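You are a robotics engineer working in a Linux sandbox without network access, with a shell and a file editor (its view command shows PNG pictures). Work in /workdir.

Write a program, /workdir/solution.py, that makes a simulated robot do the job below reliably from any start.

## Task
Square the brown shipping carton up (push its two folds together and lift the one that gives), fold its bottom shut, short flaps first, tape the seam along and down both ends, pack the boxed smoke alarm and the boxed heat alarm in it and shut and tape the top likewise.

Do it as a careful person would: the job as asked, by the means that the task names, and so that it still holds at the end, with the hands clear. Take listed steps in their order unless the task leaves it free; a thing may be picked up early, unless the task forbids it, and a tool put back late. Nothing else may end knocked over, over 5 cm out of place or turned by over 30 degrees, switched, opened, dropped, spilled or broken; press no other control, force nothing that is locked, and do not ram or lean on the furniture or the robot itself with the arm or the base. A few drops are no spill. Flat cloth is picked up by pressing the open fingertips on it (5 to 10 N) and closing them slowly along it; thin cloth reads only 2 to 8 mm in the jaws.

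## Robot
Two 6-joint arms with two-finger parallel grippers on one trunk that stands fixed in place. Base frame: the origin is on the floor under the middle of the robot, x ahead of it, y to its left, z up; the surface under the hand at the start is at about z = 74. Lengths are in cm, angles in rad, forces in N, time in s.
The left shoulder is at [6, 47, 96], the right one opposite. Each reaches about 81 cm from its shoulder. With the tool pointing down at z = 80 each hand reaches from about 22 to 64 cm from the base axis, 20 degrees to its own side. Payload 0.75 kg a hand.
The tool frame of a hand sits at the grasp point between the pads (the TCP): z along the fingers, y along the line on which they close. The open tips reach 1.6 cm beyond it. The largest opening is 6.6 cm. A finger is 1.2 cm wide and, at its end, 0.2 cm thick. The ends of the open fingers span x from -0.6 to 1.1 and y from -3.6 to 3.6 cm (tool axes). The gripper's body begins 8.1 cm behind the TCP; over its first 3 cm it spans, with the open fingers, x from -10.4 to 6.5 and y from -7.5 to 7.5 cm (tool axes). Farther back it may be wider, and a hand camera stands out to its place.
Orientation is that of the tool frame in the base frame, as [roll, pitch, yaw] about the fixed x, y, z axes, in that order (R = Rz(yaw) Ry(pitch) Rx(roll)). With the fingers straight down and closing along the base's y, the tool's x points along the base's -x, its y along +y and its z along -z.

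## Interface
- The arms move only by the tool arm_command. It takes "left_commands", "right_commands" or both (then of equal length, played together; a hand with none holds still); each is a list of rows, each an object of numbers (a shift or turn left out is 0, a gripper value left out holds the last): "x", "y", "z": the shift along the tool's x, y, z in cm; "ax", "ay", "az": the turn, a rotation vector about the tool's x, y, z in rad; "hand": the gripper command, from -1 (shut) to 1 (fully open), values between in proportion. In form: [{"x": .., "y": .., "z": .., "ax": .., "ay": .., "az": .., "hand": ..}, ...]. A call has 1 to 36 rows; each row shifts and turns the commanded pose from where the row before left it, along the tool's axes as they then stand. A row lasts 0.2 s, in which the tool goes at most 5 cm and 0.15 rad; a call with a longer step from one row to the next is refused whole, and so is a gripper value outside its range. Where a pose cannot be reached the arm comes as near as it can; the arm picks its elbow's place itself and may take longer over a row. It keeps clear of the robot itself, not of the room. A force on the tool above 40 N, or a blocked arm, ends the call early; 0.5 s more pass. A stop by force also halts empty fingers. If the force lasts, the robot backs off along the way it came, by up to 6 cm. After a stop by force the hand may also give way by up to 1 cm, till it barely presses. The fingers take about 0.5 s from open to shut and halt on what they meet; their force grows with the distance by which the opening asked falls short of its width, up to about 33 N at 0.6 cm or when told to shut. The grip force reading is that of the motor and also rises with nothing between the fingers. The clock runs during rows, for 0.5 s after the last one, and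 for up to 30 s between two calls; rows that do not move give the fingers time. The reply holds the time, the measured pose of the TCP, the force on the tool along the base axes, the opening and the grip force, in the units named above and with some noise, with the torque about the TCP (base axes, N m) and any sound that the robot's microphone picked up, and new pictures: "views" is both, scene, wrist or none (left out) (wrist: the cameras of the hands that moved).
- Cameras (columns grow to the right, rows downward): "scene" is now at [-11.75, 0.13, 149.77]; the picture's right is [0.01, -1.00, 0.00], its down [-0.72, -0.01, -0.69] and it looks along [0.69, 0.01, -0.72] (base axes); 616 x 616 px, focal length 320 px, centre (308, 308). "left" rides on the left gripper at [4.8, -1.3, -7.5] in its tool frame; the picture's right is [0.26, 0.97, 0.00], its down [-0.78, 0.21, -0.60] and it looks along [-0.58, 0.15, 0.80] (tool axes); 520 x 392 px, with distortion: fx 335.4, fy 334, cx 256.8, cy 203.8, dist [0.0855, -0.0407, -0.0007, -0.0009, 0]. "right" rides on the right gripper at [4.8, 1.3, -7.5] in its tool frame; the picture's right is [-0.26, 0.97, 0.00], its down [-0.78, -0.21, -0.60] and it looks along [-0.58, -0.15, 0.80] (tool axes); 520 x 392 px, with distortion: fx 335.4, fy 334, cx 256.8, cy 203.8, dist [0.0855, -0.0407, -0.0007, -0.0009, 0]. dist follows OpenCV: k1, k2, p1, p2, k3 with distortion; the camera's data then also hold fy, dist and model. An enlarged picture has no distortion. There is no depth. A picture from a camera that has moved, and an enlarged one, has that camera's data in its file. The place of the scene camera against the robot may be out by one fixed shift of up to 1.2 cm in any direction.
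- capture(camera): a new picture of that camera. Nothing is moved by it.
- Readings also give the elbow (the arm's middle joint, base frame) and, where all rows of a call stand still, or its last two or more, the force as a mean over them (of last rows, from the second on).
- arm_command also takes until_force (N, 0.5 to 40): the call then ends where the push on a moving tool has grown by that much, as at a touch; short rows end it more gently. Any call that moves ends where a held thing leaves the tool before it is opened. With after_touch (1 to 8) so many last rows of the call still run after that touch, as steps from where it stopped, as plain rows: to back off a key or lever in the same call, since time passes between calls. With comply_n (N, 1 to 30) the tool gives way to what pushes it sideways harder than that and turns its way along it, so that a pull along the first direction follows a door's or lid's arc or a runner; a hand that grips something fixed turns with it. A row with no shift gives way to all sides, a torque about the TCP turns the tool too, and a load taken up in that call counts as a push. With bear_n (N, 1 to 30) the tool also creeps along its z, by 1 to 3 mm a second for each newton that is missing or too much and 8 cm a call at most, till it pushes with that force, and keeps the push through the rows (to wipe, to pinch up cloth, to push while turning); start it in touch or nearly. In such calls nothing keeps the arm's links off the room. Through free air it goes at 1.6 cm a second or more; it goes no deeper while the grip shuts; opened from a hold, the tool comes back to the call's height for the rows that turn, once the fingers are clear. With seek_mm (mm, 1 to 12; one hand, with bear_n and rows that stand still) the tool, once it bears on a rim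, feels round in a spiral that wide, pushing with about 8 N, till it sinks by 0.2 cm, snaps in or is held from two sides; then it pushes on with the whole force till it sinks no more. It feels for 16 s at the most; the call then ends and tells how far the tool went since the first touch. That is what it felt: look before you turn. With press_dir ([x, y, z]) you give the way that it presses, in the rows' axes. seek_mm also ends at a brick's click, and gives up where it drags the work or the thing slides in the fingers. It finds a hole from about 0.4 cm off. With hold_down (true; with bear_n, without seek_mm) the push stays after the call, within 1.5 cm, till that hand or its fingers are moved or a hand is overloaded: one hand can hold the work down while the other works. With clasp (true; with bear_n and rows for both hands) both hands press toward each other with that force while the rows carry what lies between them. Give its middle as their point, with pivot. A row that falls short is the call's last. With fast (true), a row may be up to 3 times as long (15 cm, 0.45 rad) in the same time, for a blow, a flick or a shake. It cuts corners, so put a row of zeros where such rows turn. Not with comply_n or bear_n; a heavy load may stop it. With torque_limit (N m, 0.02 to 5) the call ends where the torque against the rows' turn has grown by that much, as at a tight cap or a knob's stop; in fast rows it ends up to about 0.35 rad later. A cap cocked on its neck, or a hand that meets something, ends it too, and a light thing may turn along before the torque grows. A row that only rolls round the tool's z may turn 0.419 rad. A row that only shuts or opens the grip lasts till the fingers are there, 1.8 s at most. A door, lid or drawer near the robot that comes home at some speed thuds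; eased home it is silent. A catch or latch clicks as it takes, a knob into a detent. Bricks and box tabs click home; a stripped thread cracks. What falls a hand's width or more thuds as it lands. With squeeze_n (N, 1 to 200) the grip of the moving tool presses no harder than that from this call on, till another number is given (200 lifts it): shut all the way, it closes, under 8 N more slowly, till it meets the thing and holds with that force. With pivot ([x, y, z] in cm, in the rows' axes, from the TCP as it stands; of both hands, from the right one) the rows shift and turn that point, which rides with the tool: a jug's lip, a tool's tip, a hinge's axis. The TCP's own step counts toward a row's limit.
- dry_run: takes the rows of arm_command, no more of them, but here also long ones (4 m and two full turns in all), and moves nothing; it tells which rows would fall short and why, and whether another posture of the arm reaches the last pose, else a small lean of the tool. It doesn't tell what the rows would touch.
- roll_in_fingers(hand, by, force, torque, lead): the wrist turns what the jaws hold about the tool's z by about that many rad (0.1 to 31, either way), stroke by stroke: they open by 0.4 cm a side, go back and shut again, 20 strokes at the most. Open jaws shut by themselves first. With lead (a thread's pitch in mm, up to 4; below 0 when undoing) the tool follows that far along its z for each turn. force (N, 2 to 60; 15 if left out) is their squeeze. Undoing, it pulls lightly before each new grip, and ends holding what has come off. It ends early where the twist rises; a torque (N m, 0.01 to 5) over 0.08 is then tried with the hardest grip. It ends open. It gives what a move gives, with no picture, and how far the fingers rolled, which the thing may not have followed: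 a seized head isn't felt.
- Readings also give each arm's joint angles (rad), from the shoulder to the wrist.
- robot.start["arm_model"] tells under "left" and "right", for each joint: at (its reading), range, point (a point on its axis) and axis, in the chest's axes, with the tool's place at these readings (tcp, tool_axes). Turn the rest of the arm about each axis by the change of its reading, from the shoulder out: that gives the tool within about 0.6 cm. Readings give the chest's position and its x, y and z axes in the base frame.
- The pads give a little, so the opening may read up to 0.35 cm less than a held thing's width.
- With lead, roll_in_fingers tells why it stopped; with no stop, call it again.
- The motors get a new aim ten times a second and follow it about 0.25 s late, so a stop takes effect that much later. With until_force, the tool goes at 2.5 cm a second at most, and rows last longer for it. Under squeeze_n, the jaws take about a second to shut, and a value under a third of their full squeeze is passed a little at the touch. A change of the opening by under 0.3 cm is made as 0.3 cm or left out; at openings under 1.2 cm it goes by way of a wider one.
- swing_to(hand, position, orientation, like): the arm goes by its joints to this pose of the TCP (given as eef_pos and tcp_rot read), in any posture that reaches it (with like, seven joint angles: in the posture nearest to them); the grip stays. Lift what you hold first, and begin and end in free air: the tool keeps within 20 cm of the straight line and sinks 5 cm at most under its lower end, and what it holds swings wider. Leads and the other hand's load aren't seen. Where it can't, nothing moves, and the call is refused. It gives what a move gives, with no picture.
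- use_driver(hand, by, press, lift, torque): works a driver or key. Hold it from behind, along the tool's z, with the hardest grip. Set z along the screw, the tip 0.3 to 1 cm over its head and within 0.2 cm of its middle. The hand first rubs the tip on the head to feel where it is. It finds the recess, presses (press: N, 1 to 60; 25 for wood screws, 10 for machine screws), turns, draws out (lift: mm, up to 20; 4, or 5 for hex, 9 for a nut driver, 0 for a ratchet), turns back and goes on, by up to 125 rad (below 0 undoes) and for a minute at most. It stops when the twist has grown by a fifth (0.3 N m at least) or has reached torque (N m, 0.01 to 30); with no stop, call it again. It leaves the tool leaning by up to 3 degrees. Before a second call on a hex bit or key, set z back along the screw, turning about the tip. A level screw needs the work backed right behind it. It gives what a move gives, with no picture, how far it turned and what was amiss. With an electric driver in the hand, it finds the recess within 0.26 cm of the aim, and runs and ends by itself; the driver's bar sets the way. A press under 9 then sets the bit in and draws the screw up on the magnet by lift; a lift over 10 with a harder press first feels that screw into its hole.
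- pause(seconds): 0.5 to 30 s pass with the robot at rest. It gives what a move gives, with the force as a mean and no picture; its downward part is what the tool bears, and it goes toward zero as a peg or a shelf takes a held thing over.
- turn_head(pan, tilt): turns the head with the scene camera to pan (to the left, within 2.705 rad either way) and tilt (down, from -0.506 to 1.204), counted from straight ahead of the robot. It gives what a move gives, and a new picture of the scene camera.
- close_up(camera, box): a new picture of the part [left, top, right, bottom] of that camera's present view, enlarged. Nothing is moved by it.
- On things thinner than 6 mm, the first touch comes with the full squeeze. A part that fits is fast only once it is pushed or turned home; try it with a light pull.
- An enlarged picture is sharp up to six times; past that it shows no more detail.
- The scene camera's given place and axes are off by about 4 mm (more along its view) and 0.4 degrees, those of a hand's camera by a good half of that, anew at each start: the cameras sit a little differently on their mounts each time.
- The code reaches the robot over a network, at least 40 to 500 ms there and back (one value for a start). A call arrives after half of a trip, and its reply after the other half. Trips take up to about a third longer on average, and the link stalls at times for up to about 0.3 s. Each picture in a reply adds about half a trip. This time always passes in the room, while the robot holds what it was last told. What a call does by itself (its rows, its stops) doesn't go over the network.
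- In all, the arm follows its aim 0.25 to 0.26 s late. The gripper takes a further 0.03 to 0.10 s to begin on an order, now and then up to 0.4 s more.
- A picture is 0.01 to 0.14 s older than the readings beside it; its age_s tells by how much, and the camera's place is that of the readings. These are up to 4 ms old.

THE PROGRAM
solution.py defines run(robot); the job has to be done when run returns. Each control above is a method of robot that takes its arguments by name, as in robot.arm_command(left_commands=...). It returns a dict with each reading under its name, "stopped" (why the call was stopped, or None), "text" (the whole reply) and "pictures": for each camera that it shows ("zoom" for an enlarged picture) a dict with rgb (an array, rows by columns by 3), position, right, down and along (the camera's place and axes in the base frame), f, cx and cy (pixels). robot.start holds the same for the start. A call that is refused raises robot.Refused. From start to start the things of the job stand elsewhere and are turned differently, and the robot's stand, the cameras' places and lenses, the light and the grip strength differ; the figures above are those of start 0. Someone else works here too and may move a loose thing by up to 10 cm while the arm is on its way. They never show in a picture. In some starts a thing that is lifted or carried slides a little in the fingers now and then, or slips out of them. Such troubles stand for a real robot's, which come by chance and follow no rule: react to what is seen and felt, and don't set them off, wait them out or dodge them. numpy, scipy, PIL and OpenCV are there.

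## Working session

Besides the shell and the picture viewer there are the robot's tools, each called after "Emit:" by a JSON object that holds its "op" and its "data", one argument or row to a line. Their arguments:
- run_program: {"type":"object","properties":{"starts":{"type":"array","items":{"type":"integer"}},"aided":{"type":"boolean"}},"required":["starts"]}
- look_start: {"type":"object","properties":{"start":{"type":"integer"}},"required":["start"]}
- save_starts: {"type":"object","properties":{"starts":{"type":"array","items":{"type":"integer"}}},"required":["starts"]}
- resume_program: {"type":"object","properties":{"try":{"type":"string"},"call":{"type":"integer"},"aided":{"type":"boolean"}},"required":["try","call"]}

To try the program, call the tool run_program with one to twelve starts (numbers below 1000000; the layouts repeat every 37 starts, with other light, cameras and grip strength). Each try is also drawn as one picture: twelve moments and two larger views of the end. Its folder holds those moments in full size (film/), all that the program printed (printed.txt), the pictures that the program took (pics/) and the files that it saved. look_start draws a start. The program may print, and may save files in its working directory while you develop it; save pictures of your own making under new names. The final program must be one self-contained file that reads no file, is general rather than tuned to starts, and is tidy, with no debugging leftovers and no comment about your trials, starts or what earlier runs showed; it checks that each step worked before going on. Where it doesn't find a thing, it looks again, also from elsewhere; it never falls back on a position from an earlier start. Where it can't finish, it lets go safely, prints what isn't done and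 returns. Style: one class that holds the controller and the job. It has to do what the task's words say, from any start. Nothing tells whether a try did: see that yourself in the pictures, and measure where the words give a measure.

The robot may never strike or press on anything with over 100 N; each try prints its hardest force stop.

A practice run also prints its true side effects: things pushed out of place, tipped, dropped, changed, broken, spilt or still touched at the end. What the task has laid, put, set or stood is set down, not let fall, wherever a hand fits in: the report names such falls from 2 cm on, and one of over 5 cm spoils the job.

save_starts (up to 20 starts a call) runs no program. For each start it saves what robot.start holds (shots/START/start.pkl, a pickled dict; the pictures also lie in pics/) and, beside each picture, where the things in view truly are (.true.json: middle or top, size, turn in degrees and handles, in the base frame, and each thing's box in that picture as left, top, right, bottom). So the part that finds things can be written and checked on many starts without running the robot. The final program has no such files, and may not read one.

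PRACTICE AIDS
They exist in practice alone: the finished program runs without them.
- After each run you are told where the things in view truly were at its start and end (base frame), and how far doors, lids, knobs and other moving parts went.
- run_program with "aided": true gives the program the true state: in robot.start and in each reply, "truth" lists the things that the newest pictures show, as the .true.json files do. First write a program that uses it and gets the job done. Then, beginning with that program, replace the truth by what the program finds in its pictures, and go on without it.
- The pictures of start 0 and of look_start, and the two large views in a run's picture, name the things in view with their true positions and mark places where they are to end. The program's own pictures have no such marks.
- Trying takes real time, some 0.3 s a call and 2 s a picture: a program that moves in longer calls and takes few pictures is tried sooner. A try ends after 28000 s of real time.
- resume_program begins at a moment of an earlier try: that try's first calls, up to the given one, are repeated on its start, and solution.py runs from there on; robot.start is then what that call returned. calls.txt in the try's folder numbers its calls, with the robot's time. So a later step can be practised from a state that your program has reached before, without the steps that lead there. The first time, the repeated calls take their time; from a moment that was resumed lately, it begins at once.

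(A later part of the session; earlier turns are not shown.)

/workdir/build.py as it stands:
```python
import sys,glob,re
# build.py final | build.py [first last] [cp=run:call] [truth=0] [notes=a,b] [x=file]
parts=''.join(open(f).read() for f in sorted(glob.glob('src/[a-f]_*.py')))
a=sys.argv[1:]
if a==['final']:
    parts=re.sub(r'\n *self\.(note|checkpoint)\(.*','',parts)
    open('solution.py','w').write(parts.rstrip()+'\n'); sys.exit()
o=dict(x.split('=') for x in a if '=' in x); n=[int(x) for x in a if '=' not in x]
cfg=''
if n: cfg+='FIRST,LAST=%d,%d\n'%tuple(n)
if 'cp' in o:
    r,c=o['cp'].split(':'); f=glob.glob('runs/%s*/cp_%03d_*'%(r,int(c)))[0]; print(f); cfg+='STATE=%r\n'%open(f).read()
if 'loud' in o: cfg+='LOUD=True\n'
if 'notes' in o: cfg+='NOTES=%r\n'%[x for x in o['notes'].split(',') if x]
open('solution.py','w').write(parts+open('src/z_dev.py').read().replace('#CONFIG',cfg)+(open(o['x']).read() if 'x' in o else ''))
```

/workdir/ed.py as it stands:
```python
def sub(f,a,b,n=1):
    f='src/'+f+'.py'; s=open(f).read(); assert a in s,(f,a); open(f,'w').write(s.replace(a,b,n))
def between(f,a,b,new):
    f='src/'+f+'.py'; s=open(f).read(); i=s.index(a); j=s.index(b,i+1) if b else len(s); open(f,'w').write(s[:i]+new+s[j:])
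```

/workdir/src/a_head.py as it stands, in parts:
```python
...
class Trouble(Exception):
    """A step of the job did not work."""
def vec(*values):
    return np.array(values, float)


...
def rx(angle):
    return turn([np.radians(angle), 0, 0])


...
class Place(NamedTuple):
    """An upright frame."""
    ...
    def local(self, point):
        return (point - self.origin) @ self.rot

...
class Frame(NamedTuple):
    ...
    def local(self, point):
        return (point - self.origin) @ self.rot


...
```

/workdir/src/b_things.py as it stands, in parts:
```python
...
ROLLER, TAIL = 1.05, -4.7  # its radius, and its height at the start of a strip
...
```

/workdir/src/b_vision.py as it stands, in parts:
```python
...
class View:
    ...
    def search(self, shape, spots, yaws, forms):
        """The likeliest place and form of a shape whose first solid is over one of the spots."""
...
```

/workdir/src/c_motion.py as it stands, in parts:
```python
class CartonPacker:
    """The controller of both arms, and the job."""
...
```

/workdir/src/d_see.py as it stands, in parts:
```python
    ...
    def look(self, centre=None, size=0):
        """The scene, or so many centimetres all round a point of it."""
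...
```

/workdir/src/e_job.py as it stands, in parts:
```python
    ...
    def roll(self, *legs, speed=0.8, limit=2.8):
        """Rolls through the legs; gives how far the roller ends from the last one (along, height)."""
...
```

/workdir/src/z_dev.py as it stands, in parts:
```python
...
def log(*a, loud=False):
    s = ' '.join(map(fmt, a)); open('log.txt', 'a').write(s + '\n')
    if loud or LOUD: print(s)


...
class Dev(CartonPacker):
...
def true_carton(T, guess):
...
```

```bash
cd /workdir && sed -n 1,270p src/c_motion.py; grep -n "def leaning" -A14 src/a_head.py; grep -n "^class Place" -A32 src/a_head.py
```

```text
class CartonPacker:
    """The controller of both arms, and the job."""

    def __init__(self, robot):
        self.robot = robot
        self.reply = robot.start
        self.aim, self.commanded, self.loaded, self.heading, self.trim = {}, {}, {}, {}, {}
        self.jaw = {hand: None for hand in SIDE}
        self.correction = np.zeros(6)  # of the scene camera: a shift and a turn
        self.offset = {hand: np.zeros(6) for hand in SIDE}  # of the joints, from what they read
        self.table_tint = np.zeros(3)
        self.overview = None
        self.gripping, self.put_back = None, None  # the hand that has a box or the gun, and how to be rid of it
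        self.seen = {}  # the shape and place of each thing when it was last found
        self.carton = None
        self.unpacked = list(BOXES)
        self.astray = set()  # the things that were reached for and not set down
        self.bands = dict.fromkeys(BOXES, BAND)  # none shows at the top of a box that stands on a side
        self.gun_home, self.gun_grasp = None, GUN_GRASP
        self.rises = cycle((0.78, 0.68, 0.86, 0.6))  # heights at which to try the right fold
        self.heard = []
        self.taped = set()  # the ends that have had a whole strip
        for hand in SIDE:
            self.restart_from(hand, self.reading(hand))

    # ------------------------------------------------------------------------ motion

    def reading(self, hand):
        rot = Rotation.from_euler("xyz", self.reply[hand + "_tcp_rot"]).as_matrix()
        return Aim(np.array(self.reply[hand + "_eef_pos"], float), rot)

    def measured(self, hand):
        return offset_pose(hand, self.reading(hand), self.offset[hand])

    def tool_point(self, hand, tip):
        pose = self.measured(hand)
        return pose.pos + pose.rot @ tip

    def miss(self, hand):
        """How far the hand reads off its aim."""
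        return self.measured(hand).pos - self.aim[hand].pos

    def opening(self, hand):
        return self.reply[hand + "_gripper_width"]

    def restart_from(self, hand, pose):
        self.commanded[hand], self.aim[hand] = pose, offset_pose(hand, pose, self.offset[hand])
        self.loaded[hand] = inverse(hand, pose.pos, pose.rot) + self.offset[hand]
        self.heading[hand], self.trim[hand] = np.zeros(6), np.zeros(6)

    def command_for(self, hand, aim):
        """The pose to command so that the soft, sticky joints come to rest at the aim."""
        q = inverse(hand, aim.pos, aim.rot)
        pos, rot, jacobian = forward(hand, q)
        if np.linalg.norm(pos - aim.pos) > 1.5:
            raise Trouble(f"the {hand} hand cannot reach {aim.pos.round()}")
        lever = jacobian.T @ np.r_[UP, np.cross(-0.1 * rot[:, 2], UP)]
        loaded = q + (jacobian.T @ aim.wrench + SAG * lever) / STIFFNESS
        self.heading[hand] = np.clip(self.heading[hand] + (loaded - self.loaded[hand]) / 0.002, -1, 1)
        self.loaded[hand] = loaded
        friction = FRICTION + SHOULDER_FRICTION * abs(lever[1]) * np.eye(6)[1]
        q = loaded + friction * self.heading[hand] + self.trim[hand] - self.offset[hand]
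        low = JOINT_LOW + vec(0, 0, 0.22, 0, -0.1, 0)
        return Aim(*forward(hand, np.clip(q, low + 0.01, JOINT_HIGH - 0.01))[:2], aim.jaw)

    def play(self, steps):
        """Runs one row per aim; `steps` has a list of equal length for each moving hand."""
        hands = list(steps)
        poses, sources = [[self.commanded[hand] for hand in hands]], []
        for index, aims in enumerate(zip(*steps.values())):
            before, after = poses[-1], [self.command_for(hand, aim) for hand, aim in zip(hands, aims)]
            parts = max(a.steps_to(b, 4.9, 0.145) for a, b in zip(before, after))
            poses += [[a.toward(b, (i + 1) / parts) for a, b in zip(before, after)] for i in range(parts)]
            sources += [index] * parts
        for first in range(0, len(sources), 36):
            chunk = poses[first:first + 37]
            self.reply = self.robot.arm_command(**{
                hand + "_commands": [self.row(hand, a[i], b[i]) for a, b in zip(chunk, chunk[1:])]
                for i, hand in enumerate(hands)})
            self.heard += re.findall("rip|snap", "".join(re.findall("heard:.*", self.reply["text"])))
            if self.reply["stopped"] or "out of reach" in self.reply["text"]:
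                row = re.search(r"row (\d+)", self.reply["stopped"] or "")
                done = sources[min(first + int(row.group(1)), len(sources) - 1)] if row else 0
                rest = {hand: aims[done:] for hand, aims in steps.items()}
                return self.after_stop(rest)
            self.commanded.update(zip(hands, chunk[-1]))
        self.aim.update({hand: aims[-1] for hand, aims in steps.items()})

    def after_stop(self, rest):
        """Goes on if the jaws merely lost touch with something that they were pushing."""
        reason, aims = self.reply["stopped"], dict(self.aim)
        for hand in SIDE if reason else rest:
            self.restart_from(hand, self.reading(hand))
            self.jaw[hand] = None
        if not reason or "left the tool" not in reason:
            raise Trouble(reason or "a pose was out of reach")
        if self.gripping and f"({self.gripping} hand)" in reason:
            self.gripping = None
            raise Trouble("a thing slipped out of the fingers")
        count = len(next(iter(rest.values())))
        self.play({hand: rest.get(hand, [aims[hand]] * count) for hand in SIDE})

    def row(self, hand, before, after):
        values = np.r_[(after.pos - before.pos) @ before.rot, rotvec(before.rot.T @ after.rot)]
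        row = dict(zip(("x", "y", "z", "ax", "ay", "az"), values.tolist()))
        if after.jaw is not None and after.jaw != self.jaw[hand]:
            self.jaw[hand] = after.jaw
            row["hand"] = 2 * after.jaw / OPEN - 1
        return row

    def move(self, speed=3.0, **ways):
        """Takes hands in straight lines, side by side, through an aim or a list of aims each."""
        ways = {hand: [self.aim[hand]] + (way if isinstance(way, list) else [way]) for hand, way in ways.items()}
        steps = {hand: [] for hand in ways}
        for leg in range(1, min(map(len, ways.values()))):
            count = max(way[leg - 1].steps_to(way[leg], speed, 0.04 + 0.03 * speed) for way in ways.values())
            for hand, way in ways.items():
                steps[hand] += [way[leg - 1].toward(way[leg], (i + 1) / count) for i in range(count)]
        self.play(steps)

    def move_both(self, pairs, speed=3.0):
        self.move(speed, **{hand: [pair[hand] for pair in pairs] for hand in pairs[0]})

    def travel(self, **goals):
        """Takes hands by their joints to far poses, never lower than the line from start to goal."""
        ends = {hand: [inverse(hand, aim.pos, aim.rot) for aim in (self.aim[hand], goal)]
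                for hand, goal in goals.items()}
        count = 2 + int(max((np.abs(b - a) * vec(15, 13, 11, 8, 8, 7.5)).max() for a, b in ends.values()))
        outline, shares, steps = hand_outline(OPEN), np.linspace(0, 1, count + 1), {}
        for hand, (start, end) in ends.items():
            poses = [forward(hand, start + share * (end - start))[:2] for share in shares]
            lows = np.array([pos[2] + (outline @ rot[2]).min() for pos, rot in poses])
            lifts = np.maximum(lows[0] + shares * (lows[-1] - lows[0]) - lows, 0)
            steps[hand] = [self.aim[hand].toward(goals[hand], share)._replace(pos=pos + lift * UP, rot=rot)
                           for share, (pos, rot), lift in zip(shares, poses, lifts)][1:]
        self.play(steps)

    def settle(self, *hands, limit=1.7):
        """Trims the commands until hands in free air read what they are aimed at."""
        self.check_arrival(*hands, limit=limit)
        for _ in range(3):
            off = [hand for hand in hands if np.linalg.norm(self.miss(hand)) > 0.15]
            if not off:
                return
            for hand in off:
                aim, pose = self.aim[hand], self.measured(hand)
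                error = inverse(hand, aim.pos, aim.rot) - inverse(hand, pose.pos, pose.rot)
                self.trim[hand] = np.clip(self.trim[hand] + 0.8 * error, -0.04, 0.04)
                self.heading[hand] = np.where(np.abs(error) > 0.0015, np.sign(error), self.heading[hand])
            self.play({hand: [self.aim[hand]] for hand in off})

    def check_arrival(self, *hands, limit=1.7):
        for hand in hands:
            self.note("q arrival", np.linalg.norm(self.miss(hand)), self.miss(hand))
            if np.linalg.norm(self.miss(hand)) > limit:
                raise Trouble(f"the {hand} hand ran into something")

    def felt(self, hand):
        """The force on the hand beyond the one it is aimed to exert, judged by how its joints are bent."""
        aim, pose = self.aim[hand], self.measured(hand)
        q = inverse(hand, pose.pos, pose.rot)
        bent = q - inverse(hand, aim.pos, aim.rot)
        return np.linalg.lstsq(forward(hand, q)[2][:3].T / STIFFNESS[:, None], bent, rcond=None)[0]

    def touch_down(self, *hands):
        """Lowers hands until both their motors and their lag tell of a touch, and aims them at where they rest."""
        def rests(hand):
            force = self.reply[hand + "_force"][2]
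            lags = self.felt(hand)[2] > 5 or self.miss(hand)[2] > 0.45
            return force > friction.setdefault(hand, force) + 2.5 and lags

        free, friction = hands, {}
        for _ in range(18):
            self.move(0.11, **{hand: self.aim[hand].shifted(-0.2 * UP) for hand in free})
            self.note("q down", *[np.r_[self.tool_point(hand, TIP)[2], self.miss(hand)[2], self.felt(hand)[2], self.reply[hand + "_force"][2]] for hand in hands])
            free = [hand for hand in free if not rests(hand)]
            if not free:
                self.aim.update({hand: self.aim[hand].shifted(self.miss(hand)[2] * UP) for hand in hands})
                return
        raise Trouble("a hand found nothing to rest on")

    def grip(self, hand, width, put_back):
        self.play({hand: [self.aim[hand]._replace(jaw=0)] * 3})
        if abs(self.opening(hand) - width) > 0.6:
            raise Trouble(f"the {hand} hand missed what it was to take")
        self.gripping, self.put_back = hand, put_back

    def release(self, hand, jaw=OPEN):
        self.gripping = None
        self.play({hand: [self.aim[hand]._replace(jaw=jaw)] * 3})

    def lift(self, height, *hands):
        """Takes the push off and then raises hands straight up from where they are."""
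        relaxed = {hand: self.aim[hand].slack()._replace(pos=self.measured(hand).pos) for hand in hands}
        self.move(2.0, **{hand: [aim, aim.shifted(height * UP)] for hand, aim in relaxed.items()})

    def drag(self, name, start, goal, contacts, hover):
        """Slides a thing under open fingertips; `contacts` has each hand's point and axes in the thing's frame."""
        def pressing(place, heights, press=0.0):
            aims = {}
            for (hand, (spot, rot)), height in zip(contacts.items(), np.broadcast_to(heights, len(contacts))):
                pull = 0.4 * unit(goal.at(*spot) - start.at(*spot) + 0.01)
                aims[hand] = Aim.touching(place.at(*spot) + height * UP, place.rot @ rot, LOWER_CORNER, OPEN,
                                          press * (pull - UP))
            return aims

        self.travel(**pressing(start, 14))
        self.move(**pressing(start, hover))
        self.settle(*contacts)
        self.confirm(name)
        self.move(0.5, **pressing(start, 0.6))
        self.touch_down(*contacts)
        levels = [min(self.aim[hand].pos[2] - aim.pos[2], 0.1) for hand, aim in pressing(start, 0).items()]
        self.move_both([pressing(start.toward(goal, share), levels, 9) for share in np.linspace(0, 1, 5)], 1.2)
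        self.lift(16, *contacts)
        self.go_home(*contacts)

    def clasp(self, name, clasping, way, squeeze):
        """Carries a thing between both hands; `clasping` gives their aims for a stage of the way, a gap and a push."""
        def raised(stage, gap, height):
            return {hand: aim.shifted(height * UP) for hand, aim in clasping(stage, gap).items()}

        first, last = way[0], way[-1]
        self.travel(**raised(first, 5, 16))
        self.move(**raised(first, 4.5, 10))
        self.confirm(name)
        self.move(2.0, **clasping(first, 3))
        self.settle(*SIDE)
        self.confirm(name)
        self.move_both([clasping(first)] + [clasping(stage, 0, squeeze) for stage in way], 1.2)
        self.note("clasped")
        self.move_both([clasping(last), clasping(last, 3)], 1.0)
        self.move(**raised(last, 6, 16))
        self.go_home(*SIDE)

    def swing(self, hand, pose):
        """Takes a hand in free air to a pose by the robot's own means, after which its command is known exactly."""
        joints = np.insert(inverse(hand, pose.pos, pose.rot) * JOINT_SIGN[hand], 2, 0)
        self.reply = self.robot.swing_to(hand=hand, position=pose.pos.tolist(), like=joints.tolist(),
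                                         orientation=Rotation.from_matrix(pose.rot).as_euler("xyz").tolist())
        self.restart_from(hand, pose)

    def go_home(self, *hands):
        for hand in hands:
            self.trim[hand] = np.zeros(6)
        self.travel(**{hand: HOME[hand] for hand in hands})

    def rise(self, hand, pose, level):
        """Takes a hand up from a pose to that level, or as far as its arm reaches."""
        way = [pose.shifted(height * UP) for height in np.arange(0, max(level - pose.pos[2], 5), 2)]
        with suppress(Trouble):
            self.move(2.5, **{hand: way[:1] + list(takewhile(lambda aim: joint_margin(hand, [aim]) > -0.05, way))})

    def retreat(self, hand):
        """Lets go of whatever a hand touches and takes it out of the way."""
        self.trim[hand] = np.zeros(6)
        eased = self.measured(hand).shifted(0.3 * UP)
        opened = eased._replace(jaw=min(self.opening(hand) + 2.5, OPEN))
        backed = opened.shifted(-3 * opened.rot[:, 2])
        for aims in ([eased, eased, opened, opened], [backed]):
            with suppress(Trouble):
                self.move(2.0, **{hand: aims})
        self.rise(hand, backed, 110)
        try:
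            self.go_home(hand)
        except Trouble:
            self.swing(hand, HOME[hand])

215:def leaning(hand, lean, roll=0, forward_lean=0):
216-    """Tool axes that lean toward the hand's own side; at roll 0 they close along x, camera below."""
217-    side = SIDE[hand]
218-    return ry(forward_lean) @ rx(-side * lean) @ rz(-side * (90 + roll)) @ DOWN
219-
220-
221-HOME = {hand: Aim(vec(30, side * 40, 112), leaning(hand, 20, -60)) for hand, side in SIDE.items()}
69:class Place(NamedTuple):
70-    """An upright frame."""
71-    origin: np.ndarray
72-    yaw: float
73-
74-    @property
75-    def rot(self):
76-        return rz(self.yaw)
77-
78-    def at(self, x, y, z):
79-        return self.origin + self.rot @ vec(x, y, z)
80-
81-    def local(self, point):
82-        return (point - self.origin) @ self.rot
83-
84-    def raised(self, height):
85-        return Place(self.origin + height * UP, self.yaw)
86-
87-    def level(self, z):
88-        return self.raised(z - self.origin[2])
89-
90-    def toward(self, other, share):
91-        return Place(self.origin + share * (other.origin - self.origin),
92-                     self.yaw + share * (other.yaw - self.yaw))
93-
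94-    def distance(self, other):
95-        return np.linalg.norm((other.origin - self.origin)[:2])
96-
97-
98-class Frame(NamedTuple):
99-    """The frame of a thing that need not be upright."""
100-    origin: np.ndarray
101-    rot: np.ndarray
```

```bash
cd /workdir && python3 - <<'E'
import re,collections
c=collections.Counter(); ex={}
for l in open('/tmp/all.txt'):
    p=l.split('|')
    if len(p)<2: continue
    t=p[0].split()[2:]
    s=tuple(re.sub(r'[-\d.,]','',x) for x in t)
    k=(s[:2],''.join(s[2:-2]),s[-2:]); c[k]+=1; ex.setdefault(k,[]).append(l.split()[0])
for k,v in c.most_common(): print(v,k,ex[k][:6])
E
cat > /tmp/p.py <<'E'
import sys; sys.path.insert(0,'/workdir')
from ed import sub
sub('e_job','''        press, before = (-8, 0), len(self.heard)
''','''        press = (-8, 0)
''')
sub('e_job','''        for low in brink - np.arange(3, 6, 0.7):
            if "snap" in self.heard:
                raise Trouble("the tape broke")
            miss = self.roll((wall, low, 65, press))
            if self.heard[before:].count("rip") >= 2:
                break
        else:
            raise Trouble("the tape did not stick to the far end wall")
        wall, low = vec(wall, low - 0.5) + miss * vec(1, -1)
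''','''        if "snap" in self.heard:
            raise Trouble("the tape broke")
        self.heard.clear()
        for low in brink + TAIL - vec(0, 0.8, 1.6):
            miss = self.roll((wall, low, 65, press))
            if "rip" in self.heard:
                break
        else:
            raise Trouble("the tape did not stick to the far end wall")
        wall, low = vec(wall, low) + miss * vec(1, -1)
''')
sub('b_things',"its height at the start of a strip","its height at the ends of a strip")
E
python3 /tmp/p.py
cat > x11.py <<'E'
def true_roller(job):
    job.look(job.carton.origin, 32)
    t = job.robot.T.get('red tape gun')
    if not t or 'handles' not in t: return 'no gun'
    K = true_carton(job.robot.T, job.carton); K = Place(vec(*K.origin[:2], job.carton.origin[2]), K.yaw)
    c, h = K.local(np.array(t['centre'])), K.local(np.array(t['handles'][0]))
    d = (h - c)[1:]; tilt = np.degrees(np.arctan2(d[0], d[1])) - np.degrees(np.arctan2(1.69, 9.38))
    r = c + rx(-tilt) @ vec(0, 5.15, -14.3)
    return 'TRUE %.2f %.2f tilt %.0f X %.2f c %.2f' % (r[1], r[2], tilt, c[0] + (c[0] - h[0]) * 1.52, c[0])


def logged_roll(job, *legs, **kw):
    try: return CartonPacker.roll(job, *legs, **kw)
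    finally:
        l = legs[-1]
        if l[2] in (65, 35, 50) or l[1] in (TAIL, -1.5) or l[3:] in (((1, -8),), ((-5, 0),)): log('   ', true_roller(job))
Dev.roll = logged_roll
E
cat > lat.py <<'E'
import sys,glob,re
for f in sorted(glob.glob('runs/%s*/log.txt'%sys.argv[1])):
    L=open(f).read().split('\n'); s=''
    for i,l in enumerate(L):
        m=re.search(r'gun held \[(.*?)\] \[(.*?)\]',l)
        if m: g=m[1].split(); s='%s g %s %s %s |'%(f.split('/')[1][4:],g[0],g[2],m[2].split()[1])
        m=re.match(r'\d+ roll \[(.*?)\] \[(.*?)\](.*)',l)
        t=re.search(r'TRUE (\S+) (\S+) tilt (\S+) X (\S+)',L[i+1]) if m else None
        snd=''.join({'rip':'r','snap':'S'}.get(x.strip(),'') for x in m[3].split(',')) if m else ''
        if t and m[1].split()[2] in ('-5.','35.','50.','65.'): s+=' %+.1f'%float(t[4])+(':%s'%t[2] if m[1].split()[2]=='65.' or float(m[1].split()[1])==-4.7 else '')+snd[:1]*(len(snd)>0)
        elif m and 'S' in snd: s+=' '+snd
        if re.match(r'\d+ (retry|taped)',l): print(s,'|',l[4:50]); s=''
E
python3 build.py 0 5 notes=x x=x11.py
```

```text
76 (('r', 'r'), 'rr', ('r', 'rr')) ['116/25', '116/25', '116/26', '116/27', '116/27', '116/28']
51 (('r', 'r'), 'r', ('r', 'rr')) ['116/29', '116/30', '116/30', '116/31', '116/32', '116/32']
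42 (('r', 'r'), 'rr', ('r', 'r')) ['116/26', '116/32', '121/40', '121/41', '121/43', '121/44']
14 (('r', 'r'), 'r', ('r', 'r')) ['123/37', '123/50', '128/55', '128/62', '128/67', '133/91']
11 (('r', 'r'), 'rr', ('', 'rr')) ['116/32', '116/34', '116/34', '121/43', '121/46', '128/60']
11 (('r', 'r'), 'r', ('', 'rr')) ['123/37', '123/45', '123/54', '128/62', '139/105', '139/110']
2 (('r', 'r'), 'r', ('', 'r')) ['128/55', '146/37']
1 (('r', 'Sr'), 'rrr', ('r', 'rr')) ['121/46']
1 (('rSr', 'Sr'), 'rr', ('r', 'rr')) ['121/48']
```

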